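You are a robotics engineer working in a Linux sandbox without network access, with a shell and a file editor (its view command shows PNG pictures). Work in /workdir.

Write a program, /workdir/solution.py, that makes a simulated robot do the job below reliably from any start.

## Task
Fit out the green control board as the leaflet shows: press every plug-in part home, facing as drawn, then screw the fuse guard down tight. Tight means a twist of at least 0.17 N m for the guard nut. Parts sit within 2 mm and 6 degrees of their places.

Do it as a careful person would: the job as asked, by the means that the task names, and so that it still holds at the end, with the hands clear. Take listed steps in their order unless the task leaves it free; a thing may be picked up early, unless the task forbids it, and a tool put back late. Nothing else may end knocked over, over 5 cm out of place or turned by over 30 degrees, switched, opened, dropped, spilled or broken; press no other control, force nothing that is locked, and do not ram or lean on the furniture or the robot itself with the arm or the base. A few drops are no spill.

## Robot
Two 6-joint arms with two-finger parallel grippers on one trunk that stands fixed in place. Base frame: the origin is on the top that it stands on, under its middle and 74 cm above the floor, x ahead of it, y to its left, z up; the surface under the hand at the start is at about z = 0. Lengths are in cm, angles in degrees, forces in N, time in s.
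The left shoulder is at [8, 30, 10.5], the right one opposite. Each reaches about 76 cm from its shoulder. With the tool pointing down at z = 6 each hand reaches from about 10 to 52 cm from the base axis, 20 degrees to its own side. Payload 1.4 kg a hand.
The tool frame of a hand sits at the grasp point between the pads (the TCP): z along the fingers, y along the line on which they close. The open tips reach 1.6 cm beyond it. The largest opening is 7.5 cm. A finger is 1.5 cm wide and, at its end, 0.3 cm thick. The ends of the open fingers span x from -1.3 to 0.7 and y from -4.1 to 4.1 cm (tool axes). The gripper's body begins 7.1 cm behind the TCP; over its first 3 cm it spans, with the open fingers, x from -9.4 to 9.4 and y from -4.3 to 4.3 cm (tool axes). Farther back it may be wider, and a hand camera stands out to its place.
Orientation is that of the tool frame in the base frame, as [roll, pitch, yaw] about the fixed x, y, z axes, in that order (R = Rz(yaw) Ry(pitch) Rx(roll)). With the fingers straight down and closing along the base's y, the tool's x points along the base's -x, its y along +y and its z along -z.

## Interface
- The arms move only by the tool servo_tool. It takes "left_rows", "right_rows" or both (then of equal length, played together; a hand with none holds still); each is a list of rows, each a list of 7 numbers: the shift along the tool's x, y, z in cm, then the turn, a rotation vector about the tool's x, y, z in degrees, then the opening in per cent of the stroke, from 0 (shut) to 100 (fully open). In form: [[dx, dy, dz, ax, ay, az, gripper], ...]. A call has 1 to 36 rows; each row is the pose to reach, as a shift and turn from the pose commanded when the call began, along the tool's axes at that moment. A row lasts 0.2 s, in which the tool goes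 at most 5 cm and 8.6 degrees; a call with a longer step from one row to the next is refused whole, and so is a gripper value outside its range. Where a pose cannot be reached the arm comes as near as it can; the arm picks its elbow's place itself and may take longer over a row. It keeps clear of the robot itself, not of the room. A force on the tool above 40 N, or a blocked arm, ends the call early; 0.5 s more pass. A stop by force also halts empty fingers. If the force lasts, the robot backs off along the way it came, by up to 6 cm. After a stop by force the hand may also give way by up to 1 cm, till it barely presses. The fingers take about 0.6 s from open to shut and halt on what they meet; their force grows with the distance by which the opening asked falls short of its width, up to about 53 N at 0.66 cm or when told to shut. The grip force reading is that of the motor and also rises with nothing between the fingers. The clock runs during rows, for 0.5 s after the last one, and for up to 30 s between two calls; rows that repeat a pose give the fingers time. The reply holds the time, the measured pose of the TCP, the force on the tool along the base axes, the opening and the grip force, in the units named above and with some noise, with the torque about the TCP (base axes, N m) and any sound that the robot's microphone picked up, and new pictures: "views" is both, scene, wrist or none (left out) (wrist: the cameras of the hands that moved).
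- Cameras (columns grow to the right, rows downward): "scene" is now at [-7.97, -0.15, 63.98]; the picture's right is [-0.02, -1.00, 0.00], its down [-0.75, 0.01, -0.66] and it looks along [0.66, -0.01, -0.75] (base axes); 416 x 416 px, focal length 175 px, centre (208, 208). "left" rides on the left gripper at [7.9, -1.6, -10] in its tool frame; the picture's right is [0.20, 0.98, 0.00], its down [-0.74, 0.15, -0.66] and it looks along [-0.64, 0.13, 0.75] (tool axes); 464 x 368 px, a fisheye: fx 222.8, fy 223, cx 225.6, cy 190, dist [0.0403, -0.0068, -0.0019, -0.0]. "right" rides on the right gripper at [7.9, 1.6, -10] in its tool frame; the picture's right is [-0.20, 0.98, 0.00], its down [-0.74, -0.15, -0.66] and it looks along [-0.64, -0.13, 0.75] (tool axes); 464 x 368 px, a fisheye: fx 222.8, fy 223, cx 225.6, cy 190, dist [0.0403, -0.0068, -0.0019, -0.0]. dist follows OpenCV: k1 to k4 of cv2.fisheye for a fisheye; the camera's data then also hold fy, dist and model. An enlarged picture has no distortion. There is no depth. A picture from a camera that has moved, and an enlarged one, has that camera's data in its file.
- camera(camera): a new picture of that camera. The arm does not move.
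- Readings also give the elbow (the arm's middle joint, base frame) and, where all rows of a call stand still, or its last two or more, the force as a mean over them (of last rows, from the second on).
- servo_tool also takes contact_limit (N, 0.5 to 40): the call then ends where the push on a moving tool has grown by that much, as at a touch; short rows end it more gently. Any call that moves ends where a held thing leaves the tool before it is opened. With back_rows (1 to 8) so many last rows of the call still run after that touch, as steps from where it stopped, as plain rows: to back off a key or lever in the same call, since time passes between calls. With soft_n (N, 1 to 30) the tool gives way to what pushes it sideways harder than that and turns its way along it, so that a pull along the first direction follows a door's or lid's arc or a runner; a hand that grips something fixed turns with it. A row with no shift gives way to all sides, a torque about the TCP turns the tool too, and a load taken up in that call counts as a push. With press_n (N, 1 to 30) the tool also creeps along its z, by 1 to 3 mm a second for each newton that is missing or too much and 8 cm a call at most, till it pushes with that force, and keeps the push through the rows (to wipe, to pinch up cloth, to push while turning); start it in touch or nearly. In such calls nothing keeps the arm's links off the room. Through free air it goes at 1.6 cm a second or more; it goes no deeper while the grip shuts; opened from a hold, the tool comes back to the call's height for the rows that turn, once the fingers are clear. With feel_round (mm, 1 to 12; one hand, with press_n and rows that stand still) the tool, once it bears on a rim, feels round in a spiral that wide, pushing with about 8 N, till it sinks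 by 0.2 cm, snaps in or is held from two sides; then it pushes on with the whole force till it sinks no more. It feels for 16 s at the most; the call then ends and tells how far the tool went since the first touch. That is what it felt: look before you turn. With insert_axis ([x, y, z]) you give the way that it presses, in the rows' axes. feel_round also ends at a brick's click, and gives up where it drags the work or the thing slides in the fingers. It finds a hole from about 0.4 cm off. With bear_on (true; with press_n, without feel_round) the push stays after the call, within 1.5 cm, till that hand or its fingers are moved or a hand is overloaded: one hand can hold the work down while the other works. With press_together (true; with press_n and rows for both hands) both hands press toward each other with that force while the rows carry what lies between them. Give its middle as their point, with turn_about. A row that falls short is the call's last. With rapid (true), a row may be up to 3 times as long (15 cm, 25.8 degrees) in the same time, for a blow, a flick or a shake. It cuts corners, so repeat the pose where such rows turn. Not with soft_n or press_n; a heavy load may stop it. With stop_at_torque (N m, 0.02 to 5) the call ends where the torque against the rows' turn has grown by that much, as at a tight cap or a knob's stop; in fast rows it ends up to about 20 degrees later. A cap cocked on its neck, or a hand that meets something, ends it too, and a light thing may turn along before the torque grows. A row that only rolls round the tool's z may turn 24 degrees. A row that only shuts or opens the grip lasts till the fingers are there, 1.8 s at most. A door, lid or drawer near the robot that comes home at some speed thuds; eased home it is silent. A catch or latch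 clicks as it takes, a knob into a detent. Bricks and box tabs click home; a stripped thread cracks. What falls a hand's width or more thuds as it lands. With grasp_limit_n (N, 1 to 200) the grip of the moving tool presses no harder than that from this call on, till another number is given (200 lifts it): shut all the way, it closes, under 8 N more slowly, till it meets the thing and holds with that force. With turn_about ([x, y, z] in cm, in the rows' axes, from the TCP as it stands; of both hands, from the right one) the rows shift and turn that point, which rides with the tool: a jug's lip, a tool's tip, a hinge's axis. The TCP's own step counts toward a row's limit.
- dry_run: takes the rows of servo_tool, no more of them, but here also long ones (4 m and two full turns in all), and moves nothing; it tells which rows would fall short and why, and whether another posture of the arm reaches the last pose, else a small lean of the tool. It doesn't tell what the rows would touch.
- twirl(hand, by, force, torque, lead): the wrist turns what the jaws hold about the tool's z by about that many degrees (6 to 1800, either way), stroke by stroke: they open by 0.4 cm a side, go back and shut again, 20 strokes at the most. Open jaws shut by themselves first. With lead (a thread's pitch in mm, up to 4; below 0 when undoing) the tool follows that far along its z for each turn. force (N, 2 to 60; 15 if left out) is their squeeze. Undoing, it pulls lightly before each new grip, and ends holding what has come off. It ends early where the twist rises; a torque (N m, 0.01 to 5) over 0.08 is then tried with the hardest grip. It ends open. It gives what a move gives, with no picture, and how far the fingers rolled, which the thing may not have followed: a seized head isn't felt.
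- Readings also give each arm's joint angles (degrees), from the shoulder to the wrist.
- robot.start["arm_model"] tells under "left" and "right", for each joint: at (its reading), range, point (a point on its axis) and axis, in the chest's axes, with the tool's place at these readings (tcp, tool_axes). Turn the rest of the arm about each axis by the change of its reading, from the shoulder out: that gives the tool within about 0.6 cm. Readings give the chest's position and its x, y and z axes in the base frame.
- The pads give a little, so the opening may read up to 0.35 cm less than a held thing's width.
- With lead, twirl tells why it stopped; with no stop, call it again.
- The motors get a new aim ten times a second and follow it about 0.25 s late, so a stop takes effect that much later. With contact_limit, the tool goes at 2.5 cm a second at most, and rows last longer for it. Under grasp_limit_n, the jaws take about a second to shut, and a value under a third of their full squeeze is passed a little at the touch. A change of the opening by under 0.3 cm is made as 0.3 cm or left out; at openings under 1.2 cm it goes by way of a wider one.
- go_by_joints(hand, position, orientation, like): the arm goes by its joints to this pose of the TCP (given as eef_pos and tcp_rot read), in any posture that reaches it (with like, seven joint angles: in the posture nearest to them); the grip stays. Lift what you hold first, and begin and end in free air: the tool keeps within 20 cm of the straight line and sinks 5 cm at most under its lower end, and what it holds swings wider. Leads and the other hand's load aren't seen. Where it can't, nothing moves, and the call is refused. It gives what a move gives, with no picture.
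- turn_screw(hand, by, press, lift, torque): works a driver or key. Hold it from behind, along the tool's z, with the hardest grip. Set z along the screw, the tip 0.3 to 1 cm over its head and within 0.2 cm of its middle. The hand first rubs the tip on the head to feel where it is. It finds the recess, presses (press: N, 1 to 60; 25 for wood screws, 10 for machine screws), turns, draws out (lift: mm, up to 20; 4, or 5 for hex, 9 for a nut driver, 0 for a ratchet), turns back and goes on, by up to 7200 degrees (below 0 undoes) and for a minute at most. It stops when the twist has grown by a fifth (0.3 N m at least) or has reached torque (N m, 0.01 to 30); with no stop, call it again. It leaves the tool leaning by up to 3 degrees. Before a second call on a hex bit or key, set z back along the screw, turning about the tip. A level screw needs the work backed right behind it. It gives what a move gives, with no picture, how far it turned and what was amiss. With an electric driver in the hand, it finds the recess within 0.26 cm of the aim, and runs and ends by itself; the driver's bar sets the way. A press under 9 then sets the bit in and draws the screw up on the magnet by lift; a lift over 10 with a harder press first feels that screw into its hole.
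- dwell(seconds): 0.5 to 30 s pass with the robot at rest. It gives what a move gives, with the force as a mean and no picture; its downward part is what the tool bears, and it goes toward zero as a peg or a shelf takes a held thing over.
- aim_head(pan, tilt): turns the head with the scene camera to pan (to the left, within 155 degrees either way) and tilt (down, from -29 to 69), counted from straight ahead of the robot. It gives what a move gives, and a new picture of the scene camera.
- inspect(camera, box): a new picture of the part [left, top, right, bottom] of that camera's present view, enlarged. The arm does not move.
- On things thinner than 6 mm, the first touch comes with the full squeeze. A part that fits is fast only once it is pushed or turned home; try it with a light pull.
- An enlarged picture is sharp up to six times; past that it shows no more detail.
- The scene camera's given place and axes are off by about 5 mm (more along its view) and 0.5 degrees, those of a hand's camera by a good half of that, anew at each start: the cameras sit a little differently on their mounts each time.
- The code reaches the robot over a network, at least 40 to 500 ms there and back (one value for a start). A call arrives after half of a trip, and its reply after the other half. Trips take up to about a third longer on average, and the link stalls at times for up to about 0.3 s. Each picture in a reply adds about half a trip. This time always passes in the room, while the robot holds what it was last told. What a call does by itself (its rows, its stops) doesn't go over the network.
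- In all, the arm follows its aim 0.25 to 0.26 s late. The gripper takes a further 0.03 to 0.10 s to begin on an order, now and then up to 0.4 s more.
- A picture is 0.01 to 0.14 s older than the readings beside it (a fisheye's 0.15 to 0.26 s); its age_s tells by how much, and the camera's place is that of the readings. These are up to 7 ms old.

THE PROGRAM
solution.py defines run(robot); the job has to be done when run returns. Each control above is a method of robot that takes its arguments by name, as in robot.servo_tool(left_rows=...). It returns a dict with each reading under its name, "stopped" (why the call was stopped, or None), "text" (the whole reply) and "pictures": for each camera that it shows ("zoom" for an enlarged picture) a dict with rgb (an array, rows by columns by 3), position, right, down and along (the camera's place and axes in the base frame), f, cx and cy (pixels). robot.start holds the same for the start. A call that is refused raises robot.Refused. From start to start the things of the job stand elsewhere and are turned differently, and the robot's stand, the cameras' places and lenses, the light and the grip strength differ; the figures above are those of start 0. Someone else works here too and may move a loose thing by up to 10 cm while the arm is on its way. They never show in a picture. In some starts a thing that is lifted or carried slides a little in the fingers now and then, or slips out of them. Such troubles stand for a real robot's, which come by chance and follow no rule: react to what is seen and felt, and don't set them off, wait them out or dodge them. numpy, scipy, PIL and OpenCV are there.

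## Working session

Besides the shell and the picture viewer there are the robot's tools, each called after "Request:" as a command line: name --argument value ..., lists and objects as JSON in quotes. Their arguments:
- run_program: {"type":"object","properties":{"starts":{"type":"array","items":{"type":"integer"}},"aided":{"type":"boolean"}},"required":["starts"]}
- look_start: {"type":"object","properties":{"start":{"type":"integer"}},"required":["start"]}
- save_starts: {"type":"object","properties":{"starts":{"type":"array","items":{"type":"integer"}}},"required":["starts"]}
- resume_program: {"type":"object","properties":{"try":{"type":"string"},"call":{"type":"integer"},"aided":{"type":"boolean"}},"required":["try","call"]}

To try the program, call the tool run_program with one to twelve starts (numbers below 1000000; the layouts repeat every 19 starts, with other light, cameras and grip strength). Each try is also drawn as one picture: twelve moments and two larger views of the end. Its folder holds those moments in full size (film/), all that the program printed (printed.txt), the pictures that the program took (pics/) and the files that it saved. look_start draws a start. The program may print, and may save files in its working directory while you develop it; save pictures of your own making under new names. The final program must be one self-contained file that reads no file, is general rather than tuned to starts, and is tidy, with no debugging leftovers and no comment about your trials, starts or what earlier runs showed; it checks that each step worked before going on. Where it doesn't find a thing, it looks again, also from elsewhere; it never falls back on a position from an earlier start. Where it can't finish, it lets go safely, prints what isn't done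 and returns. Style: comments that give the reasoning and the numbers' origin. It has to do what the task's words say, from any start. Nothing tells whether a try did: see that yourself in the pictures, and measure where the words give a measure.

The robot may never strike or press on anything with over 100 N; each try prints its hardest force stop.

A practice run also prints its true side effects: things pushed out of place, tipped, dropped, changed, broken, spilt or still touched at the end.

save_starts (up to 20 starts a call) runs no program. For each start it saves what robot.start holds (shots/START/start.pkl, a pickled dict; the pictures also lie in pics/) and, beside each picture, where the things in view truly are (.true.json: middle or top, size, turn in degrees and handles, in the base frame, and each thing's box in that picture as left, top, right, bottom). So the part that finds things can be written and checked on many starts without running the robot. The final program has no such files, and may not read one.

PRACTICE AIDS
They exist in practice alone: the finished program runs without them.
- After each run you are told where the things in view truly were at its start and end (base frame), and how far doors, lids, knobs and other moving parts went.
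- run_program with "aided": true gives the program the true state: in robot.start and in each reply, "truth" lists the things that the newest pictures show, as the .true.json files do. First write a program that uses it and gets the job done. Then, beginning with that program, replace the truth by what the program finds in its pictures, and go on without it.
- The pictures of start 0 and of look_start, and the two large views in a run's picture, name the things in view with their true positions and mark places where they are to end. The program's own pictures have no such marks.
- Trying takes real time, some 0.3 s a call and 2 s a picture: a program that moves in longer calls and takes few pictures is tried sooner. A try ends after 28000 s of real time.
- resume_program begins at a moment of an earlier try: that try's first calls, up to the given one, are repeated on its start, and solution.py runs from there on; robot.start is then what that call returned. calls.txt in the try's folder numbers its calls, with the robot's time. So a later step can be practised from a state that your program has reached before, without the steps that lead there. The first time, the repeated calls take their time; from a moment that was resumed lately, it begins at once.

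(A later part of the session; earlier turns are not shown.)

```bash
cd /workdir; cat src/d_vision.py; cat dev/x1.py
```

```text
# ----------------------------------------------------------------------------------------------
# Fitting shapes to pictures
# ----------------------------------------------------------------------------------------------

class View:
    """An enlarged (pinhole) picture, the pose of its camera and the colour of the mat in it."""

    def __init__(self, picture, camera, grey, mat="mat"):
        self.picture, self.camera, self.f, self.mat = picture, camera, picture["f"], STUFF_INDEX[mat]
        self.close = mat == "mat"
        self.centre = np.array([picture["cx"], picture["cy"]]) - 0.5
        self.rgb = cv2.GaussianBlur(picture["rgb"].astype(np.float32), (0, 0), 0.7) / np.float32(grey)
        self.size = np.array(self.rgb.shape[1::-1])
        # The root evens out the contrast of edges between dark and between bright things.
        self.tone = np.sqrt(self.rgb + 0.03)

    @property
    def eye(self):
        return self.camera[:3, 3]

    def project(self, points):
        local = (points - self.eye) @ self.camera[:3, :3]
        return self.f * local[..., :2] / np.maximum(local[..., 2:], 0.5) + self.centre

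    def rays(self, pixels):
        flat = (np.asarray(pixels, float) - self.centre) / self.f
        return unit(np.concatenate([flat, np.ones_like(flat[..., :1])], -1)) @ self.camera[:3, :3].T

    def inside(self, pixels, margin=0):
        return ((pixels >= margin) & (pixels <= self.size - 1 - margin)).all(-1)

    def scale(self, point):
        """Pixels per cm at a point."""
        return self.f / max((point - self.eye) @ self.camera[:3, 2], 1.0)

    def on_level(self, pixels, height=0.0):
        """Where the rays of these pixels meet a level plane."""
        rays = self.rays(pixels)
        return self.eye + rays * (height - self.eye[2]) / np.minimum(rays[..., 2:], -0.01)

    def cast(self, pixels, things):
        """For each pixel: distance, thing, face and stuff of what it shows (-1 for none)."""
        rays = self.rays(pixels)
        distance = np.full(len(rays), np.inf)
        which, face, stuff = np.full((3, len(rays)), -1)
        for i, (shape, frame) in enumerate(things):
            d, f = shape.cast(carry(inverse(frame), self.eye), rays @ frame[:3, :3])
            nearer = d < distance
            distance[nearer], which[nearer], face[nearer] = d[nearer], i, f[nearer]
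            stuff[nearer] = shape.stuff[f[nearer]]
        return distance, which, face, stuff


def sample(image, pixels):
    """The image at these points, between its pixels."""
    pixels = pixels.astype(np.float32)
    flat = pixels.reshape(len(pixels), -1, 2)
    out = cv2.remap(image, flat[..., 0], flat[..., 1], cv2.INTER_LINEAR, borderMode=cv2.BORDER_REPLICATE)
    return out.reshape(pixels.shape[:-1] + image.shape[2:])


class Outline:
    """Points on those edges of a shape that a view shows, with the stuff to either side."""

    def __init__(self, view, shape, frame, others=(), spacing=7.0):
        self.view = view
        eye = carry(inverse(frame), view.eye)
        front = shape.planes[:, :3] @ eye + shape.planes[:, 3] > 0
        edges = shape.edges[front[shape.edges[:, 2:]].any(1)]
        normals = shape.planes[edges[:, 2:], :3]
        rim = ~front[edges[:, 2:]].all(1)
        # The facets of a cylinder meet at a small angle and show only as its outline.
        keep = rim | ((normals[:, 0] * normals[:, 1]).sum(1) < 0.8)
        edges, normals, rim = edges[keep], normals[keep], rim[keep]
        ends = view.project(carry(frame, shape.corners[edges[:, :2]]))
        count = np.minimum(norm(ends[:, 1] - ends[:, 0]) / spacing + 0.6, 150).astype(int)
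        which = np.repeat(np.arange(len(edges)), count)
        along = (np.arange(len(which)) - np.repeat(np.cumsum(count) - count, count) + 0.5) / count[which]
        edges, normals, rim = edges[which], normals[which], rim[which]
        start, run = shape.corners[edges[:, 0]], shape.corners[edges[:, 1]] - shape.corners[edges[:, 0]]
        points, radius = start + along[:, None] * run, shape.radius[edges[:, 2]]
        pixels = view.project(carry(frame, points))
        keep = view.inside(pixels, 4) & (np.minimum(along, 1 - along) * norm(run) >= radius)
        keep &= (carry(frame, points) - view.eye) @ view.camera[:3, 2] > 2
        edges, normals, rim, points, radius, pixels, run, along = (
            a[keep] for a in (edges, normals, rim, points, radius, pixels, run, along))
        tangent = unit(view.project(carry(frame, points + 0.01 * unit(run))) - pixels)
        across = tangent[:, ::-1] * [1, -1]
        # What lies a little to each side tells whether the edge shows, and between which stuffs.
        sides = np.concatenate([pixels - 1.3 * across, pixels + 1.3 * across])
        distance, thing, face, stuff = (a.reshape(2, -1) for a in view.cast(sides, [(shape, frame), *others]))
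        face = np.where(thing == 0, face, -1)
        own = (face == edges[:, 2]) | (face == edges[:, 3])
        own |= (thing == 0) & (np.abs(distance - norm(points - eye)) < 0.12)
        hidden = (distance < norm(points - eye) - 0.4) & ~own
        alike = (thing == 0).all(0) & (stuff[0] == stuff[1])
        flush = alike & ((shape.planes[face[0], :3] * shape.planes[face[1], :3]).sum(1) > 0.8)
        keep = own.any(0) & ~hidden.any(0) & ~flush & ~PATCHY[shape.stuff[edges[:, 2]]]
        # A rounded edge shows inside the sharp one: where the ray grazes it, or halfway round.
        outward = normals.sum(1)
        graze = unit(np.cross(run, points - eye))
        graze *= np.sign((graze * outward).sum(1))[:, None]
        self.inset = (radius[:, None] * (np.where(rim[:, None], graze, unit(outward)) - outward))[keep]
        self.points, self.across = points[keep] + self.inset, across[keep]
        self.stuff = np.where(PATCHY[stuff], -1, stuff)[:, keep]
        self.edges, self.along, self.run = edges[keep], along[keep], unit(run[keep])
        self.weight = np.where(stuff[0] == stuff[1], np.where(radius > 0, 0.25, 0.4), 1.0)[keep]
        self.weight[(PATCHY[stuff] & (stuff >= 0)).any(0)[keep]] *= 0.3

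    def seek(self, frame, reach, vote=False):
        """Search across each edge, this many pixels to either side, for the likeliest step in colour.

        With vote, the steps first agree on one shift of the whole outline, which keeps an edge from
        settling on a gleam or shadow that happens to be near.
        """
        view = self.view
        pixels = view.project(carry(frame, self.points))
        steps = np.arange(-int(reach) - 4, int(reach) + 5)
        line = pixels[:, None] + steps[:, None] * self.across[:, None]
        aside = 1.5 * self.across[:, None, ::-1] * [1, -1]
        tone = (sample(view.tone, line - aside) + sample(view.tone, line) + sample(view.tone, line + aside)) / 3
        step = norm(tone[:, 2:] - tone[:, :-2])
        left, step, right = step[:, 2:-4], step[:, 3:-3], step[:, 4:-2]
        tints = tint(np.maximum(tone ** 2 - 0.03, 0))
        fit = 0
        for side, (near, far) in enumerate([(slice(1, -7), slice(7, -1)), (slice(7, -1), slice(1, -7))]):
            known = self.stuff[side] >= 0
            like = np.maximum(likeness(tints, self.stuff[side][:, None], view.close), -3)
            # Where nothing is known behind an outline, the stuff should at least end there.
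            ends = (self.stuff[1 - side] < 0)[:, None] * -0.4 * (like[:, far] + 3)
            fit = fit + known[:, None] * (like[:, near] + ends)
        steps = steps[4:-4]
        peak = (step >= left) & (step >= right) & (step >= 0.014) & view.inside(line[:, 4:-4], 2)
        trust = peak * np.minimum(step / 0.05, 1) * np.exp(0.6 * fit)
        away = steps / reach
        if vote:
            votes = cv2.dilate(np.float32(trust * np.sqrt(np.minimum(step, 0.25))), np.ones((1, 2 * int(reach / 8) + 1)))
            shifts = grid(17, int(reach) / 8).reshape(-1, 2)
            shifts = shifts[norm(shifts) <= int(reach)]
            columns = np.rint(self.across @ shifts.T).astype(int) + int(reach)
            tally = self.weight @ np.take_along_axis(cv2.blur(votes, (2 * int(reach / 12) + 1, 1)), columns, 1)
            agreed = shifts[(tally * (1 - 0.15 * (norm(shifts) / reach) ** 2)).argmax()]
            away = 2 * (steps - (self.across @ agreed)[:, None]) / reach
        score = np.where(peak, np.log(np.minimum(step, 0.25) + 0.01) + fit - 1.5 * away ** 2, -np.inf)
        best = np.arange(len(score)), score.argmax(1)
        bend = left[best] - 2 * step[best] + right[best]
        offset = steps[best[1]] + np.clip(0.5 * (left[best] - right[best]) / np.minimum(bend, -1e-6), -0.5, 0.5)
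        self.found = pixels + offset[:, None] * self.across
        self.trust = trust[best]

    def misses(self, frame):
        return ((self.found - self.view.project(carry(frame, self.points))) * self.across).sum(1)

    def borne(self, frame):
        """From 0 to 1: how well the picture bears each point out."""
        return np.minimum(2 * self.trust, 1) * np.exp(-(self.misses(frame) / 2.0) ** 2)

    def slopes(self, frame, pivot):
        """How each point moves across its edge for a shift (cm) and a turn (degrees) about the pivot."""
        view, points = self.view, carry(frame, self.points)
        local = (points - view.eye) @ view.camera[:3, :3]
        deep = -(self.across * local[:, :2]).sum(1) / local[:, 2]
        pull = np.column_stack([self.across, deep]) * (view.f / local[:, 2:]) @ view.camera[:3, :3].T
        return np.hstack([pull, np.radians(np.cross(points - pivot, pull))])


class Fit:
    """The pose of a shape that best explains the edges in some views.

    The search starts reach (cm) wide and narrows to about a pixel. The guess also acts as a prior,
    with these spreads (cm, degrees) along the given axes. With slack (cm), each view may see the
    shape that much shifted, as the arm's place is known no better. support is the share of the
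    shape's edges that the views bear out.
    """

    def __init__(self, views, shape, guess, others=(), reach=0.3, spread=(1, 1, 1, 15, 15, 15), axes=None,
                 pivot=None, slack=1e-4, spacing=7.0):
        frame, nudges = guess, np.zeros((len(views), 3))
        pivot = shape.middle if pivot is None else carry(inverse(guess), pivot)
        whiten = np.kron(np.eye(2), (np.eye(3) if axes is None else axes).T) / np.array(spread, float)[:, None]
        normal = prior = block_diag(whiten.T @ whiten, np.eye(nudges.size) / slack ** 2)
        widest = [max(reach * view.scale(carry(guess, pivot)), 3) for view in views]
        stages = 2 + int(np.log(max(widest) / 2.5) / np.log(1.8) + 0.3)
        for stage, reaches in enumerate(np.geomspace(widest, np.full(len(views), 2.5), stages)):
            outlines = [Outline(v, shape, shift(*n) @ frame, others, spacing) for v, n in zip(views, nudges)]
            seen = [(i, outline) for i, outline in enumerate(outlines) if len(outline.points)]
            for i, outline in seen:
                outline.seek(shift(*nudges[i]) @ frame, reaches[i], stage == 0 and reaches[i] > 5)
            for narrowing in (0.6, 0.4, 0.28):
                point = carry(frame, pivot)
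                drift = np.r_[point - carry(guess, pivot), spin_of(frame[:3, :3] @ guess[:3, :3].T), nudges.ravel()]
                normal, pull = prior.copy(), -prior @ drift
                for i, outline in seen:
                    miss, width = outline.misses(shift(*nudges[i]) @ frame), narrowing * reaches[i]
                    slopes = outline.slopes(frame, point)
                    slopes = np.hstack([slopes, np.kron(np.eye(len(views))[i], slopes[:, :3])])
                    # Neighbours on an edge err alike, so each counts as if it were good to 1.5 pixels only.
                    w = outline.weight * outline.trust / (1 + (miss / width) ** 2) ** 2 / max(1.5, 0.4 * width) ** 2
                    normal += slopes.T * w @ slopes
                    pull += slopes.T @ (w * miss)
                step = np.linalg.solve(normal, pull)
                frame = shift(*step[:3]) @ turned_about(frame, spin(step[3:6]), point)
                nudges += step[6:].reshape(-1, 3)
        self.views, self.shape, self.others = views, shape, others
        self.frame, self.frames = frame, [shift(*nudge) @ frame for nudge in nudges]
        self.pivot, self.covariance = carry(frame, pivot), np.linalg.inv(normal)[:6, :6]
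        self.count = sum(outline.weight @ outline.borne(self.frames[i]) for i, outline in seen)
        self.support = self.count / (sum(outline.weight.sum() for _, outline in seen) + 3)

    @cached_property
    def merit(self):
        """What speaks for the pose, in square cm a view: colours and edges that show, less those that don't.

        The shape's own bright colours count against it where they go on beyond its outline.
        """
        total, cells = 0.0, int((self.shape.reach + 0.4) / 0.04)
        vivid = [stuff for stuff in np.unique(self.shape.stuff) if STUFF_TABLE[stuff, 2] > 0.4 and not PATCHY[stuff]]
        for view, frame in zip(self.views, self.frames):
            middle = carry(frame, self.shape.middle)
            axes = swing(view.camera[:3, 2], middle - view.eye) @ view.camera[:3, :2]
            pixels = view.project(middle + grid(cells, 0.08).reshape(-1, 2) @ axes.T)
            distance, _, _, stuff = view.cast(pixels, [(self.shape, frame)])
            blur = max(35 / view.scale(middle), 1)
            near, wide = (cv2.dilate(np.uint8(stuff >= 0).reshape(cells, -1), disc(r)).ravel() > 0 for r in (blur, 7))
            round_it = pixels[wide & ~near & view.inside(pixels, 2)]
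            if vivid and len(round_it):
                spill = evidence(view, sample(view.rgb, round_it), vivid, view.cast(round_it, self.others)[3])
                total -= 2 * 0.08 ** 2 * np.maximum(spill.max(0), 0).sum()
            pixels, distance, stuff = (a[(stuff >= 0) & view.inside(pixels, 2)] for a in (pixels, distance, stuff))
            beyond, _, _, behind = view.cast(pixels, self.others)
            shown = distance < beyond + 0.3
            if shown.any():
                colours = sample(view.rgb, pixels[shown])
                total += 0.08 ** 2 * evidence(view, colours, [stuff[shown]], behind[shown]).sum()
            outline = Outline(view, self.shape, frame, self.others, 0.08 * view.scale(middle))
            if len(outline.points):
                outline.seek(frame, 3)
                total += 0.08 * 0.3 * outline.weight @ (outline.borne(frame) - 0.3)
        return total / len(self.views)


def grid(count, step):
    """A square of points about 0, as rows by columns by (x, y)."""
    line = (np.arange(count) - (count - 1) / 2) * step
    return np.stack(np.meshgrid(line, line), -1)


def sought(views, shape, guess, others, spread, axes, worth, pivot=None):
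    """The best of the fits that start from nine places round a guess, which together reach about 1.3 cm from it."""
    shifts = grid(3, 0.75).reshape(-1, 2) @ views[0].camera[:3, :2].T
    return max((Fit(views, shape, shift(*by) @ guess, others, 0.55, spread, axes, None if pivot is None else pivot + by)
                for by in shifts), key=worth)


def edge_field(image, contrast):
    """Each edge as (cos, sin) of twice its direction, so that crossing edges cancel."""
    gx, gy = (cv2.Sobel(image, cv2.CV_32F, *d, scale=1 / 8) for d in ((1, 0), (0, 1)))
    strength = (gx * gx + gy * gy).sum(-1, keepdims=True)
    return np.stack([(gx * gx - gy * gy).sum(-1), 2 * (gx * gy).sum(-1)], -1) / (strength + contrast ** 2)


class Gallery:
    """Coarse pictures of a shape from all round, to find its pose where nothing is known of it."""

    CELL, FINE, SIDES, ROLLS = 0.2, 3, 200, 24

    def __init__(self, shape):
        self.shape, self.stuffs = shape, np.unique(shape.stuff)
        self.cells = int(2 * shape.reach / self.CELL) + 1
        k = np.arange(self.SIDES) + 0.5
        height, around = 1 - 2 * k / self.SIDES, k * np.pi * (3 - np.sqrt(5))
        flat = np.sqrt(1 - height ** 2)
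        self.cameras = [swing(Z, d) for d in np.c_[flat * np.cos(around), flat * np.sin(around), height]]
        size = self.cells * self.FINE
        rays = unit(np.dstack([grid(size, self.CELL / self.FINE), np.full((size, size), 18.0)]).reshape(-1, 3))
        pictures = []
        for camera in self.cameras:
            face = shape.cast(shape.middle - 18.0 * camera[:, 2], rays @ camera.T)[1].reshape(size, size)
            cover = ((shape.stuff[face][..., None] == self.stuffs) & (face >= 0)[..., None]).astype(np.float32)
            sharp = cover[..., ~PATCHY[self.stuffs]]
            shading = (0.15 * shape.planes[face, :3] * sharp.sum(-1, keepdims=True)).astype(np.float32)
            edges = edge_field(cv2.GaussianBlur(np.dstack([sharp, shading]), (0, 0), 0.8), 0.12)
            pictures.append(self.shrunk(np.dstack([cover, edges])).ravel())
        self.pictures = np.array(pictures)

    def shrunk(self, image):
        size = len(image) // self.FINE
        return image.reshape(size, self.FINE, size, self.FINE, -1).mean((1, 3))

    def guesses(self, view, place, span, others, count):
        """The best few distinct poses, with the shape's middle within span of a place."""
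        camera = swing(view.camera[:3, 2], place - view.eye) @ view.camera[:3, :3]
        stride, steps = 1, int(span / self.CELL)
        if steps > 5:
            stride, steps = 2, steps // 2
        size = (self.cells + 2 * steps * stride) * self.FINE
        pitch, wide = self.CELL / self.FINE, int(size * 1.42) // 2 * 2
        pixels = view.project(place + grid(wide, pitch) @ camera[:, :2].T)
        blur = max(0.4 * pitch * view.scale(place), 0.1)
        rgb = sample(cv2.GaussianBlur(view.rgb, (0, 0), blur), pixels)
        distance, _, _, behind = (np.kron(a.reshape(wide // 2, -1), np.ones((2, 2), int))
                                  for a in view.cast(pixels[::2, ::2].reshape(-1, 2), others))
        hidden = distance < norm(place - view.eye) - 1.2
        clear = view.inside(pixels, 2) & (cv2.dilate(hidden.astype(np.uint8), np.ones((5, 5))) == 0)
        # An edge counts three times as much as a cell of the right colour.
        edges = 3 * edge_field(np.sqrt(rgb + 0.03), 0.025)
        field = np.dstack([*evidence(view, rgb, self.stuffs, behind), edges]) * clear[..., None]
        field = [np.ascontiguousarray(f, np.float32) for f in np.moveaxis(field, -1, 0)]
        found = []
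        for roll in np.arange(self.ROLLS) * 360 / self.ROLLS:
            points = grid(size, 1) @ spin(roll * Z)[:2, :2].T + (wide - 1) / 2
            turned = self.shrunk(np.dstack([sample(f, points) for f in field]))
            turned[..., -2:] = turned[..., -2:] @ spin(2 * roll * Z)[:2, :2]
            windows = sliding_window_view(turned, (self.cells, self.cells), (0, 1))[::stride, ::stride]
            scores = self.pictures @ np.moveaxis(windows, 2, -1).reshape(-1, self.pictures.shape[1]).T
            offsets = grid(2 * steps + 1, stride * self.CELL).reshape(-1, 2)[scores.argmax(1)]
            found += [(score, side, roll, offset) for side, (score, offset) in enumerate(zip(scores.max(1), offsets))]
        frames = []
        for _, side, roll, offset in sorted(found, key=lambda f: -f[0])[:40 * count]:
            rolled = camera @ spin(roll * Z)
            frame = pose(rolled @ self.cameras[side].T, place + rolled[:, :2] @ offset) @ shift(*-self.shape.middle)
            if all(self.shape.differ(frame, other) > 24 for other in frames):
                frames.append(frame)
                if len(frames) == count:
                    break
        return frames


@lru_cache(None)
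def gallery(shape):
    return Gallery(shape)


def grounded(shape, frame, eye, terrain):
    """The pose that looks the same from the eye, with the shape resting on the terrain."""
    shifts = np.outer(np.arange(-3, 3.01, 0.1), unit(carry(frame, shape.middle) - eye))
    over = terrain.over(carry(frame, skin(shape)) + shifts[:, None], -0.2).min(1)
    return shift(*shifts[np.argmax(over <= 0)]) @ frame if over[0] > 0 >= over[-1] else frame


def recognise(views, shape, place, span, others, seeds=(), count=8, slack=1e-4, depth=1.5, terrain=None):
    """The best fit of a shape whose middle lies within span of a place, however it is turned.

    A gallery tells nothing of distance, so a thing that lies on a terrain is tried there.
    """
    guesses = list(seeds)
    for view in views:
        frames = gallery(shape).guesses(view, place, span, others, count)
        if terrain:
            frames = [grounded(shape, frame, view.eye, terrain) for frame in frames] + frames[:2 * len(views) - 2]
        guesses += frames

    def best(frames):
        return max((Fit(views, shape, frame, others, 0.3 if len(views) == 1 else 0.5, (1.5, 1.5, depth, 20, 20, 20),
                        swing(Z, place - views[0].eye), slack=slack, spacing=max(0.15 * views[0].scale(place), 2.5))
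                    for frame in frames), key=lambda fit: fit.merit + 3 * fit.support * (len(views) > 1))

    fit = best(guesses)
    if len(views) > 1 and fit.support < 0.7:
        # The body may have been found, but with its pins on the wrong side.
        body = shape.solids[0].corners.mean(0)
        turns = [turned_about(np.eye(4), spin(angle * axis), body) for angle in (90, 180, 270) for axis in (X, Y)]
        fit = best([fit.frame, *fit.frame @ np.array(turns)])
    return fit


def find_flat(view, shape, stuffs, others, around=(35, 0), span=(40, 80), yaws=range(0, 360, 5)):
    """The pose of a big thing that lies flat, by laying its top view over that of the table."""
    cell, cells = 0.4, int(2 * shape.reach / 0.4) + 8
    height = shape.solids[0].corners[:, 2].max()
    spots = grid(cells, cell).reshape(-1, 2)
    face = shape.cast(200 * Z, unit(np.c_[spots, np.full(len(spots), height - 200)]))[1].reshape(cells, cells)
    # Round the thing its main stuff has to end, or any large patch of that colour would do.
    rim = (cv2.dilate((face >= 0).astype(np.uint8), np.ones((9, 9))) > 0) & (face < 0)
    tops = [((shape.stuff[face] == STUFF_INDEX[group[0]]) & (face >= 0)).astype(np.float32) for group in stuffs]
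    tops[0] -= rim
    axes = [np.arange(a - s - cells * cell / 2, a + s + cells * cell / 2, cell) for a, s in zip(around, span)]
    points = np.stack(np.meshgrid(*axes, [height]), -1)[:, :, 0]
    pixels = view.project(points)
    shown = view.inside(pixels) & (view.cast(pixels.reshape(-1, 2), others)[1] < 0).reshape(pixels.shape[:2])
    tints = tint(sample(view.rgb, pixels))
    maps = [np.float32(shown * (np.exp(np.max([likeness(tints, STUFF_INDEX[s]) for s in group], 0)) - 0.4))
            for group in stuffs]
    best = -np.inf, None
    for yaw in yaws:
        spots = grid(cells, 1) @ spin(yaw * Z)[:2, :2] + (cells - 1) / 2
        scores = sum(cv2.matchTemplate(seen, sample(top, spots), cv2.TM_CCORR) for seen, top in zip(maps, tops))
        if scores.max() > best[0]:
            row, column = np.unravel_index(scores.argmax(), scores.shape)
            best = scores.max(), pose(spin(yaw * Z), (*points[row, column, :2] + (cells - 1) * cell / 2, 0))
    return best[1]
# replay examine records
from show import *
from p1 import job
import time
J=job(10); NAME={id(s):n for n,s in {**PARTS,**FIXTURES}.items()}; log=[]
G=Job.examine.__globals__; G['trace_fit']=lambda tag,fit,*a:log.append((tag,fit))
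rng=np.random.default_rng(0)
F=sorted(glob.glob('/workdir/runs/02[678]*/d/*_examine*'))
for f in F[int(sys.argv[1])::2]:
    d=load(f); sh=d['shape']
    if sh is PARTS['guard']: continue
    J.things=[Thing(NAME[id(s)],fr) for s,fr in d['others'] if id(s) in NAME]
    for t in J.things: t.loose=False
    J.board=next((t for t in J.things if t.name=='board'),None)
    mid=carry(d['frame'],sh.middle)
    if not any(t.name in FIXTURES and t.distance(mid)<4 for t in J.things) and d['support']>0.7: continue
    t=Thing(NAME[id(sh)],shift(*rng.normal(size=2)*0.4)@turned_about(d['frame'],Rotation.random(random_state=1).as_matrix(),mid)); J.things.append(t)
    J.look_round=lambda *a:(None,d['views']); log.clear(); t0=time.time()
    try: J.examine(t); ok='ok'
    except Trouble as e: ok='NO'
    fit=[x for g,x in log if g.startswith('examine')][0]; fx=[round(x.support,2) for g,x in log if g in FIXTURES]
    dif=sh.differ(fit.frame,d['frame']); dd=norm(carry(fit.frame,sh.middle)-mid)
    if dif>8 or dd>0.5 or (ok=='NO')!=(d['support']<0.42) or fit.support<d['support']-0.08: print(f[14:26],os.path.basename(f)[:-4],'live %.2f now %.2f m %.1f %s dif %.0f %.2f'%(d['support'],fit.support,fit.merit,ok,dif,dd),*fx,flush=True)
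```

```bash
cd /workdir; cat src/f_table.py
```

```text
# ----------------------------------------------------------------------------------------------
# What is on the table
# ----------------------------------------------------------------------------------------------

class Thing:
    def __init__(self, name, frame):
        self.name, self.shape = name, {**PARTS, **FIXTURES}[name]
        self.sure = True  # it is more than a guess that there is such a thing
        self.sharp = False  # its pose is from close by, not from the head's far view
        self.loose = name in PARTS  # it is a part that isn't fitted yet
        self.place(frame)

    def place(self, frame):
        self.frame = frame
        # For a part that looks much the same when turned about its z: what speaks for each turn.
        self.facings = {a: 0.0 for a in FACINGS.get(self.name, [0])}

    def distance(self, points):
        return self.shape.clearance(carry(inverse(self.frame), np.reshape(points, (-1, 3)))).min()

    @property
    def middle(self):
        return carry(self.frame, self.shape.middle)

    @property
    def model(self):
        return self.shape, self.frame


FACINGS = {"relay": [0, 90, 180, 270], "driver": [0, 180], "arming plug": [0, 180], "radio": [0, 180],
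           "processor": [0, 180]}
# The robot's own footing: the head's pole, which leans back, and each arm's plate and column.
POLE = Solid([*rod("finger", 8, (0, 5)).corners, *rod("finger", 8, (45, 50), (-20, 0)).corners], "finger")
FOOTING = [(Shape([rod("steel", 12, (0, 2)), POLE]), shift(-0.5))] + [
    (Shape([box("finger", (7.4, 20.2), (0, 0.6)), rod("finger", 9, (0.6, 6)), rod("finger", 12, (6, 15))]),
     shift(*base[:2, 3])) for base in BASES.values()]


class Terrain:
    """The height of whatever is on the table, on a grid of millimetres."""

    CORNER, CELLS = np.array([-25.0, -95.0]), np.array([1100, 1900])

    def __init__(self, models, ground=None):
        self.heights = np.zeros(self.CELLS, np.int16) if ground is None else ground.heights.copy()
        self.widened = {}
        for shape, frame in models:
            for solid in shape.solids:
                self.add(solid, frame)

    def cells(self, points):
        return np.clip(((points[..., :2] - self.CORNER) * 10 + 0.5).astype(int), 0, self.CELLS - 1)

    def add(self, solid, frame):
        corners = carry(frame, solid.corners)
        cells = self.cells(corners)
        low, high = cells.min(0), cells.max(0) + 1
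        covered = np.zeros(high - low, np.uint8)
        cv2.fillConvexPoly(covered, cv2.convexHull(np.int32(cells - low)[:, ::-1]), 1)
        x, y = (np.arange(low[i], high[i]) / 10 + self.CORNER[i] for i in (0, 1))
        top = np.full(covered.shape, corners[:, 2].max())
        for a, b, c, d in solid.planes @ inverse(frame):
            if c > 0.2:
                top = np.minimum(top, -(a * x[:, None] + b * y + d) / c)
        patch = self.heights[low[0]:high[0], low[1]:high[1]]
        np.maximum(patch, np.int16(100 * top * covered), out=patch)

    def over(self, points, margin):
        """How high each point is over the highest thing within margin of it; below 0, over the lowest."""
        if margin not in self.widened:
            size = 2 * round(10 * abs(margin)) + 1
            kind = cv2.MORPH_ELLIPSE if margin < 0.6 else cv2.MORPH_RECT
            widen = cv2.dilate if margin > 0 else cv2.erode
            self.widened[margin] = widen(self.heights, cv2.getStructuringElement(kind, (size, size)))
        cells = self.cells(points)
        return points[..., 2] - self.widened[margin][cells[..., 0], cells[..., 1]] / 100

    def room(self, points, margins, low=0.0):
        """How much room sets of points have, up to the widest margin. Below them, low cm count as more room."""
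        return np.max([np.minimum(m, self.over(points, m).min(-1) + low) for m in margins], 0)


# ----------------------------------------------------------------------------------------------
# Finding things in a view of the table
# ----------------------------------------------------------------------------------------------

# The stuffs that give each flat thing away. The first of a group is its own; the others may cover it.
FLAT_SIGNS = {"board": [["pcb"], ["black"]], "rack": [["wood"], ["pink"]], "tray": [["wood", "amber"]],
              "guard": [["amber"]]}
# For a part: its telling stuff, and the least and most of it that may show in one patch, in square cm.
PART_SIGNS = {**{f"{colour} fuse": (colour, 0.4, 12) for colour in ("yellow", "green", "orange", "blue")},
              "driver": ("purple", 0.15, 20), "relay": ("black", 1.5, 45), "arming plug": ("red", 0.4, 14),
              "radio": ("white", 0.8, 30), "processor": ("blue", 0.2, 25), "standoff": ("white", 0.15, 30),
              "nut": ("brass", 0.5, 16)}
SPHERE = unit(np.random.default_rng(0).normal(size=(200, 3)))


def disc(radius):
    size = 2 * int(radius) + 1
    return cv2.getStructuringElement(cv2.MORPH_ELLIPSE, (size, size))


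def mat_colour(rgb):
    """The colour of the mat, in a picture where it is the commonest grey."""
    colours = rgb.reshape(-1, 3).astype(np.float32)
    greys = colours[np.ptp(colours, axis=1) < 0.3 * colours.max(1)]
    return np.median(greys if len(greys) else colours, 0) + 0.1


def panorama(tiles, columns, correction):
    """One view from enlarged pictures of equal size that adjoin, with the fall of the light taken out."""
    rgb = np.vstack([np.hstack([tile["rgb"] for tile in tiles[i:i + columns]]) for i in range(0, len(tiles), columns)])
    small = cv2.resize(rgb, None, fx=1 / 8, fy=1 / 8, interpolation=cv2.INTER_AREA).astype(np.float32)
    grey = mat_colour(small[len(small) // 3:, small.shape[1] // 4:-small.shape[1] // 4])
    level = np.ones(small.shape[:2], np.float32)
    for band in (0.3, 0.2, 0.15):
        _, saturation, brightness = tint(small / grey / level[..., None])
        bare = np.float32((saturation < 0.13) & (np.abs(np.log(brightness)) < band))
        level = np.divide(*[cv2.GaussianBlur(a, (0, 0), 9) + 0.003 for a in (bare * (small / grey).mean(-1), bare)])
    light = grey * cv2.resize(level, rgb.shape[1::-1])[..., None]
    return View({**tiles[0], "rgb": rgb}, correction @ camera_pose(tiles[0]), light, "even mat")


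def find_fixture(view, name, others, **where):
    """The fit of the board, the rack or the tray, which lie flat on the table."""
    shape = FIXTURES[name]
    flat = find_flat(view, shape, FLAT_SIGNS[name], others, **where)
    # The tray is nearly the same from both sides, so its rails have to tell.
    fits = [Fit([view], shape, flat @ turn(a * Z), others, 1.2, (1.5, 1.5, 1, 3, 3, 5))
            for a in ((0, 180) if name == "tray" else (0,))]
    first = max(fits, key=lambda fit: fit.count)
    again = Fit([view], shape, first.frame, others, 1.0, (1.5, 1.5, 1, 3, 3, 5))
    return max(first, again, key=lambda fit: fit.count)


def find_guard(view, known, terrain):
    """The fit of the guard, which lies flat on whatever is under it."""
    guess = find_flat(view, PARTS["guard"], FLAT_SIGNS["guard"], FOOTING)
    pixel, fits = view.project(carry(guess, 0.4 * Z)), []
    for height in np.arange(0, 5.1, 0.3):
        frame = pose(guess[:3, :3], view.on_level(pixel, height + 0.4) - 0.4 * Z)
        if abs(terrain.over(carry(frame, skin(PARTS["guard"])), 0.1).min()) < 0.3:
            fits.append(Fit([view], PARTS["guard"], frame, known, 0.8, (1, 1, 0.2, 1, 1, 4)))
    return max(fits, key=lambda fit: fit.count, default=None)


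class Strangeness:
    """What a view shows that is neither table nor robot (balls) nor a known thing, at half its size."""

    def __init__(self, view, known, balls=()):
        self.view, self.known = view, known
        self.pixels = np.stack(np.meshgrid(*[np.arange(0, n - 1, 2) + 0.5 for n in view.size]), -1)
        self.tints = tint(sample(view.rgb, self.pixels))
        self.ground = view.on_level(self.pixels, 1.0)
        self.scale = view.scale(self.ground[len(self.ground) // 2, self.ground.shape[1] // 2]) / 2
        stuff = view.cast(self.pixels.reshape(-1, 2), known)[3].reshape(self.pixels.shape[:2])
        expected = np.maximum(likeness(self.tints, view.mat), likeness(self.tints, STUFF_INDEX["bench"]))
        for kind in np.unique(stuff[stuff >= 0]):
            near = cv2.dilate(np.uint8(stuff == kind), disc(max(0.25 * self.scale, 1))) > 0
            expected = np.where(near, np.maximum(expected, likeness(self.tints, kind)), expected)
        self.strange = np.ones(expected.shape, np.uint8)
        for middle, radius in balls:
            self.strike(middle + radius * SPHERE)
        for shape, frame in FOOTING:
            for solid in shape.solids:
                self.strike(carry(frame, solid.corners))
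        # The robot is black and white, so what has colour there only lies beside it.
        self.strange[(self.tints[1] > 0.6) & (self.tints[2] > 0.4)] = 1
        self.by_robot = cv2.dilate(1 - self.strange, disc(2))
        self.strange *= expected < -1.5
        # No part is 6 cm across both ways. What is that big belongs to other work, and may be tall.
        closed = cv2.morphologyEx(self.strange, cv2.MORPH_CLOSE, disc(0.3 * self.scale))
        gaps = cv2.connectedComponents(1 - closed)[1]
        closed[(np.bincount(gaps.ravel()) < 100 * self.scale ** 2)[gaps]] = 1
        self.big = cv2.morphologyEx(closed, cv2.MORPH_OPEN, disc(3.0 * self.scale))
        for _ in range(3):  # give them back their corners
            self.big = closed * cv2.dilate(self.big, disc(0.45 * self.scale))
        self.keep_out = self.behind_big()
        self.terrain = Terrain(known, self.keep_out)

    def strike(self, points):
        """Take what lies within the outline of these points as explained."""
        if ((points - self.view.eye) @ self.view.camera[:3, 2] > 2).all():
            cv2.fillConvexPoly(self.strange, cv2.convexHull(np.int32(self.view.project(points) / 2)), 0)

    def behind_big(self):
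        """A terrain that rises steeply to 28 cm (a leaflet) from the foot of each big thing on, seen from the eye."""
        terrain, feet = Terrain([]), self.view.on_level(self.pixels[self.big > 0]) - self.view.eye
        nearest = np.full(720, 300.0)
        np.minimum.at(nearest, np.int32(np.degrees(np.arctan2(feet[:, 1], feet[:, 0])) * 2 + 360), norm(feet[:, :2]))
        x, y = (np.arange(Terrain.CELLS[i]) / 10 + Terrain.CORNER[i] - self.view.eye[i] for i in (0, 1))
        bearing = np.int32(np.degrees(np.arctan2(y, x[:, None])) * 2 + 360) % 720
        terrain.heights[:] = 100 * np.clip(3.5 * (np.hypot(y, x[:, None]) - nearest[bearing]), 0, 28)
        return terrain

    def spots(self, shown, least, most, count):
        """The places where a patch of these pixels shows that has the size of a part, in square cm."""
        shown = cv2.morphologyEx(np.float32(self.strange * shown), cv2.MORPH_OPEN, np.ones((2, 2), np.uint8))
        patches = cv2.connectedComponents(np.uint8(shown > 0.2))[1]
        size, in_big, by_robot = (np.bincount(patches.ravel(), w.ravel()) / self.scale ** 2
                                  for w in (shown > 0.2, self.big, self.by_robot))
        # A patch at the robot's outline is most likely a bit of the robot, so it comes last.
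        shown *= np.float32((size < most) * (in_big < 0.4 * size) * np.where(by_robot > 0, 0.25, 1))[patches]
        areas = 2 * np.pi * 0.9 ** 2 * cv2.GaussianBlur(shown, (0, 0), 0.9 * self.scale)
        # An arm can pick nothing up that lies over 62 cm from its base.
        reach = np.min([norm(self.ground - base[:3, 3]) for base in BASES.values()], 0)
        areas[(self.terrain.over(self.ground, 0.1) < -9) | (reach > 62)] = 0
        for _ in range(count):
            row, column = np.unravel_index(areas.argmax(), areas.shape)
            if areas[row, column] < least:
                return
            cv2.circle(areas, (int(column), int(row)), int(2.2 * self.scale), 0, -1)
            if patches[row, column]:
                areas[cv2.dilate(np.uint8(patches == patches[row, column]), disc(self.scale)) > 0] *= 0.5
            # The part rests on whatever its ray comes down on, with its middle about 1 cm higher.
            ray = np.array([self.view.on_level(self.pixels[row, column], z) for z in np.arange(4.5, 0.7, -0.2)])
            yield ray[np.argmax(np.r_[self.terrain.over(ray[:-1], 0.1) < 1.0, True])]

    def coloured(self, name, count):
        """The places that have a part's telling colour."""
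        stuff, *areas = PART_SIGNS[name]
        return self.spots(np.exp(likeness(self.tints, STUFF_INDEX[stuff])), *areas, count)

    def parts(self, wanted, barred=(), earlier=()):
        """Those of the wanted parts (a list of names) that show, or else were seen earlier.

        Barred are names and places that proved false.
        """
        guesses, found = [], []

        def consider(name, place):
            fit = recognise([self.view], PARTS[name], place, 1.2, self.known, count=6, depth=0.3, terrain=self.terrain)
            thing = Thing(name, fit.frame)
            trace("candidate", name, place, fit.support, fit.merit)
            # Any patch of the right colour has merit; only the part itself has the right outline.
            worth = fit.merit * fit.support ** 3
            thing.sure = worth > 0.9
            if all(other != name or norm(thing.middle - at) > 2.5 for other, at in barred):
                guesses.append((worth, thing))

        def lacking(name):
            return sum(thing.name == name for thing in found) < wanted.count(name)

        def choose(least):
            for worth, thing in sorted(guesses, key=lambda guess: -guess[0]):
                if worth > least and lacking(thing.name) and not any(self.overlap(thing, other) for other in found):
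                    found.append(thing)
                    self.strike(carry(thing.frame, thing.shape.corners[:, None] + 0.4 * SPHERE[:30]).reshape(-1, 3))

        for name in dict.fromkeys(wanted):
            for place in self.coloured(name, 2 * wanted.count(name) + 5):
                consider(name, place)
        choose(0.9)
        # Glare or an odd pose may hide a part's colour, so try those that lack on all that is left.
        for place in self.spots(1, 0.8, 30, 8):
            for name in filter(lacking, dict.fromkeys(wanted)):
                consider(name, place)
        guesses += [(0.9, thing) for thing in earlier
                    if all(other.name != thing.name or norm(other.middle - thing.middle) > 2.2 for other in found)]
        choose(0.12)
        return found

    def overlap(self, a, b):
        pixels = self.view.project(carry(a.frame, skin(a.shape)))
        return (self.view.cast(pixels, [b.model])[1] == 0).mean() > 0.4

    def clutter(self):
        """Where something lies that is still not explained."""
        left = cv2.morphologyEx(self.strange * (1 - self.big), cv2.MORPH_OPEN, disc(0.5 * self.scale))
        step = max(int(0.7 * self.scale), 1)
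        return self.ground[::step, ::step][left[::step, ::step] > 0]
```

```bash
cd /workdir; for r in runs/02[4678]*; do grep -a "examine" $r/log.txt | awk -v r=$(basename $r) '{print r, $0}' ; done | cut -c1-150 | awk '{for(i=1;i<=NF;i++) if($i=="sup" && $(i+1)<0.6) print}' | head -60; grep -a examine runs/028_start168/log.txt | head -3; cat dev/hooks.py | head -60
```

```text
026_start111  260 c157   #58 examine green fuse sup 0.59 merit 3.88
027_start124  167 c90   #31 examine orange fuse sup 0.19 merit -2.88
027_start124  610 c338   #100 examine blue fuse sup 0.16 merit -3.11
027_start125  971 c464   #165 examine relay sup 0.26 merit 4.42
027_start130  348 c171   #65 examine green fuse sup 0.49 merit -0.21
027_start130  552 c259   #95 examine orange fuse sup 0.00 merit -3.73
027_start130  921 c437   #139 examine blue fuse sup 0.52 merit 1.23
027_start130  980 c465   #148 examine blue fuse sup 0.00 merit -3.67
028_start159  132 c91   #33 examine relay sup 0.42 merit 1.98
028_start161 2076 c988   #315 examine nut sup 0.39 merit -1.10
028_start161 2156 c1048   #328 examine nut sup 0.33 merit -0.11
028_start168  153 c94   #34 examine green fuse sup 0.44 merit 2.46
028_start168  292 c166   #61 examine green fuse sup 0.42 merit 2.89
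028_start168  325 c186   #66 examine green fuse sup 0.41 merit 2.98
028_start168  369 c223   #74 examine green fuse sup 0.33 merit 0.37
028_start168  379 c230   #76 examine green fuse sup 0.15 merit -3.34
028_start168  391 c237   #78 examine green fuse sup 0.38 merit 2.61
028_start168  407 c249   #82 examine green fuse sup 0.33 merit -1.32
028_start168  419 c257   #85 examine green fuse sup 0.43 merit -0.12
028_start168  441 c267   #88 examine green fuse sup 0.27 merit 0.16
028_start168  467 c279   #91 examine green fuse sup 0.39 merit 3.23
028_start168  484 c290   #95 examine green fuse sup 0.49 merit 2.62
028_start168  529 c307   #100 examine green fuse sup 0.46 merit 2.45
028_start168  573 c324   #105 examine green fuse sup 0.47 merit 1.55
028_start168  616 c340   #110 examine green fuse sup 0.43 merit 1.37
028_start168  663 c358   #115 examine green fuse sup 0.51 merit 2.91
028_start168  706 c374   #120 examine green fuse sup 0.57 merit 1.61
028_start168  752 c393   #125 examine green fuse sup 0.58 merit 1.73
028_start168  797 c411   #130 examine green fuse sup 0.44 merit 2.23
 122 c80   #28 examine driver sup 0.90 merit 7.53
 140 c88   #32 examine processor sup 0.85 merit 11.73
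 153 c94   #34 examine green fuse sup 0.44 merit 2.46


# ---- development hooks (not in the final program) ----
import os as _os, pickle as _pickle, time as _time, threading as _threading, faulthandler as _fh, traceback as _tb
_S = dict(n=0, link=None, log=None, t0=_time.time())
def _fmt(x):
    if isinstance(x, (float, np.floating)): return '%.2f' % x
    if isinstance(x, np.ndarray): return np.array2string(x, precision=2, suppress_small=True, max_line_width=300)
    if isinstance(x, list): return str([(a, int(b)) for a, b in x])
    return str(x)
def trace(*a):
    if _S['log'] is None: _S['log'] = open('log.txt', 'a')
    c = _S['link'].reply['clock'] if _S['link'] else 0
    _S['log'].write('%4.0f c%d ' % (c, _S.get('calls', 0)) + ' '.join(map(_fmt, a)) + '\n'); _S['log'].flush()
def _slim(v):
    p = dict(v.picture); p['rgb'] = cv2.imencode('.png', p['rgb'], [cv2.IMWRITE_PNG_COMPRESSION, 1])[1]
    return dict(p=p, camera=v.camera, grey=getattr(v, 'grey', None), mat=v.mat)
def _name(shape):
    return next((n for n, s in {**PARTS, **FIXTURES}.items() if s is shape), None) or ('lump' if shape is LUMP else ('fingers', 2 * (np.abs(shape.corners[:, 1]).min() - .03)) if len(shape.solids) == 12 else 'footing')
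def trace_keep(tag, data):
    _S['n'] += 1; _os.makedirs('d', exist_ok=True); _pickle.dump(data, open('d/%04d_%s.pkl' % (_S['n'], tag.replace(' ', '_')), 'wb')); return _S['n']
def trace_off(tag, arm, place):
    off = inverse(place) @ arm.load; trace(tag, arm.load[:3, 3] - place[:3, 3], spin_of(arm.load @ inverse(place)), 'F', arm.force)
def _rec(kind, d):
    with open('rec.pkl', 'ab') as f: _pickle.dump((kind, d), f)
def trace_play(arm, n):
    _rec('play', dict(hand=arm.name, aim=arm.aim, read=arm.read, n=n))
def trace_run(ap, tool, run_in, force, miss, short):
    arm = ap.arm; trace('run', arm.name, '%.1f' % run_in, 'aside', norm(miss - short * ap.ahead), 'short', short, 'ang', gap(arm.tool, tool)[1])
    _rec('run', dict(hand=arm.name, aim=arm.aim, read=arm.read, way=ap.way, gain=ap.gain, run_in=run_in, force=force, goal=arm.joints_for(tool), joints=arm.joints, held=arm.held and arm.held.name))
def trace_fit(tag, fit, guess=None):
    n = trace_keep(tag, dict(guess=guess, views=[_slim(v) for v in fit.views], name=_name(fit.shape), frame=fit.frame, frames=fit.frames, others=[(_name(s), f) for s, f in fit.others], support=fit.support))
    trace('  #%d' % n, tag, 'sup', fit.support, *(['merit', fit.merit] if 'merit' in vars(fit) else []))
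def trace_view(tag, view, models):
    n = trace_keep(tag, dict(views=[_slim(view)], models=[(_name(s), f) for s, f in models])); trace('  #%d' % n, tag)
_vi = View.__init__
def _view(self, picture, camera, grey, mat='mat'):
    _vi(self, picture, camera, grey, mat); self.grey = grey if np.ndim(grey) == 1 else np.median(grey.reshape(-1, 3)[::97], 0)
View.__init__ = _view
_call = Link.call
def _logged(self, name, **k):
    _S['link'] = self; _S['calls'] = _S.get('calls', 0) + 1
    r = _call(self, name, **k)
    if r.get('stopped'): trace('STOPPED', r['stopped'], r['text'][-300:])
    for key in r:
        if key not in _KNOWN and not key.endswith(_ENDS) and 'joints allow' not in key and 'times; it' not in key and 'stops so far' not in key: trace('KEY', key, str(r[key])[:200])
    return r
_KNOWN = ('stopped', 'text', 'clock', 'chest position', 'chest axes', 'head pan, tilt', 'pictures', 'truth')
_ENDS = ('_eef_pos', '_tcp_rot', '_wrist_force', '_moment', '_gripper_width', '_finger_force', '_joint angles', '_elbow', '_mean force')
Link.call = _logged
def _watchdog(seconds):
    def bite():
        _time.sleep(seconds); _fh.dump_traceback(file=open('watchdog.txt', 'w')); _os._exit(3)
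    _threading.Thread(target=bite, daemon=True).start()
_run = run
def run(robot):
    _watchdog(WATCHDOG)
    try: _run(robot)
    except Exception:
        trace(_tb.format_exc()); print(_tb.format_exc()[-500:])
```

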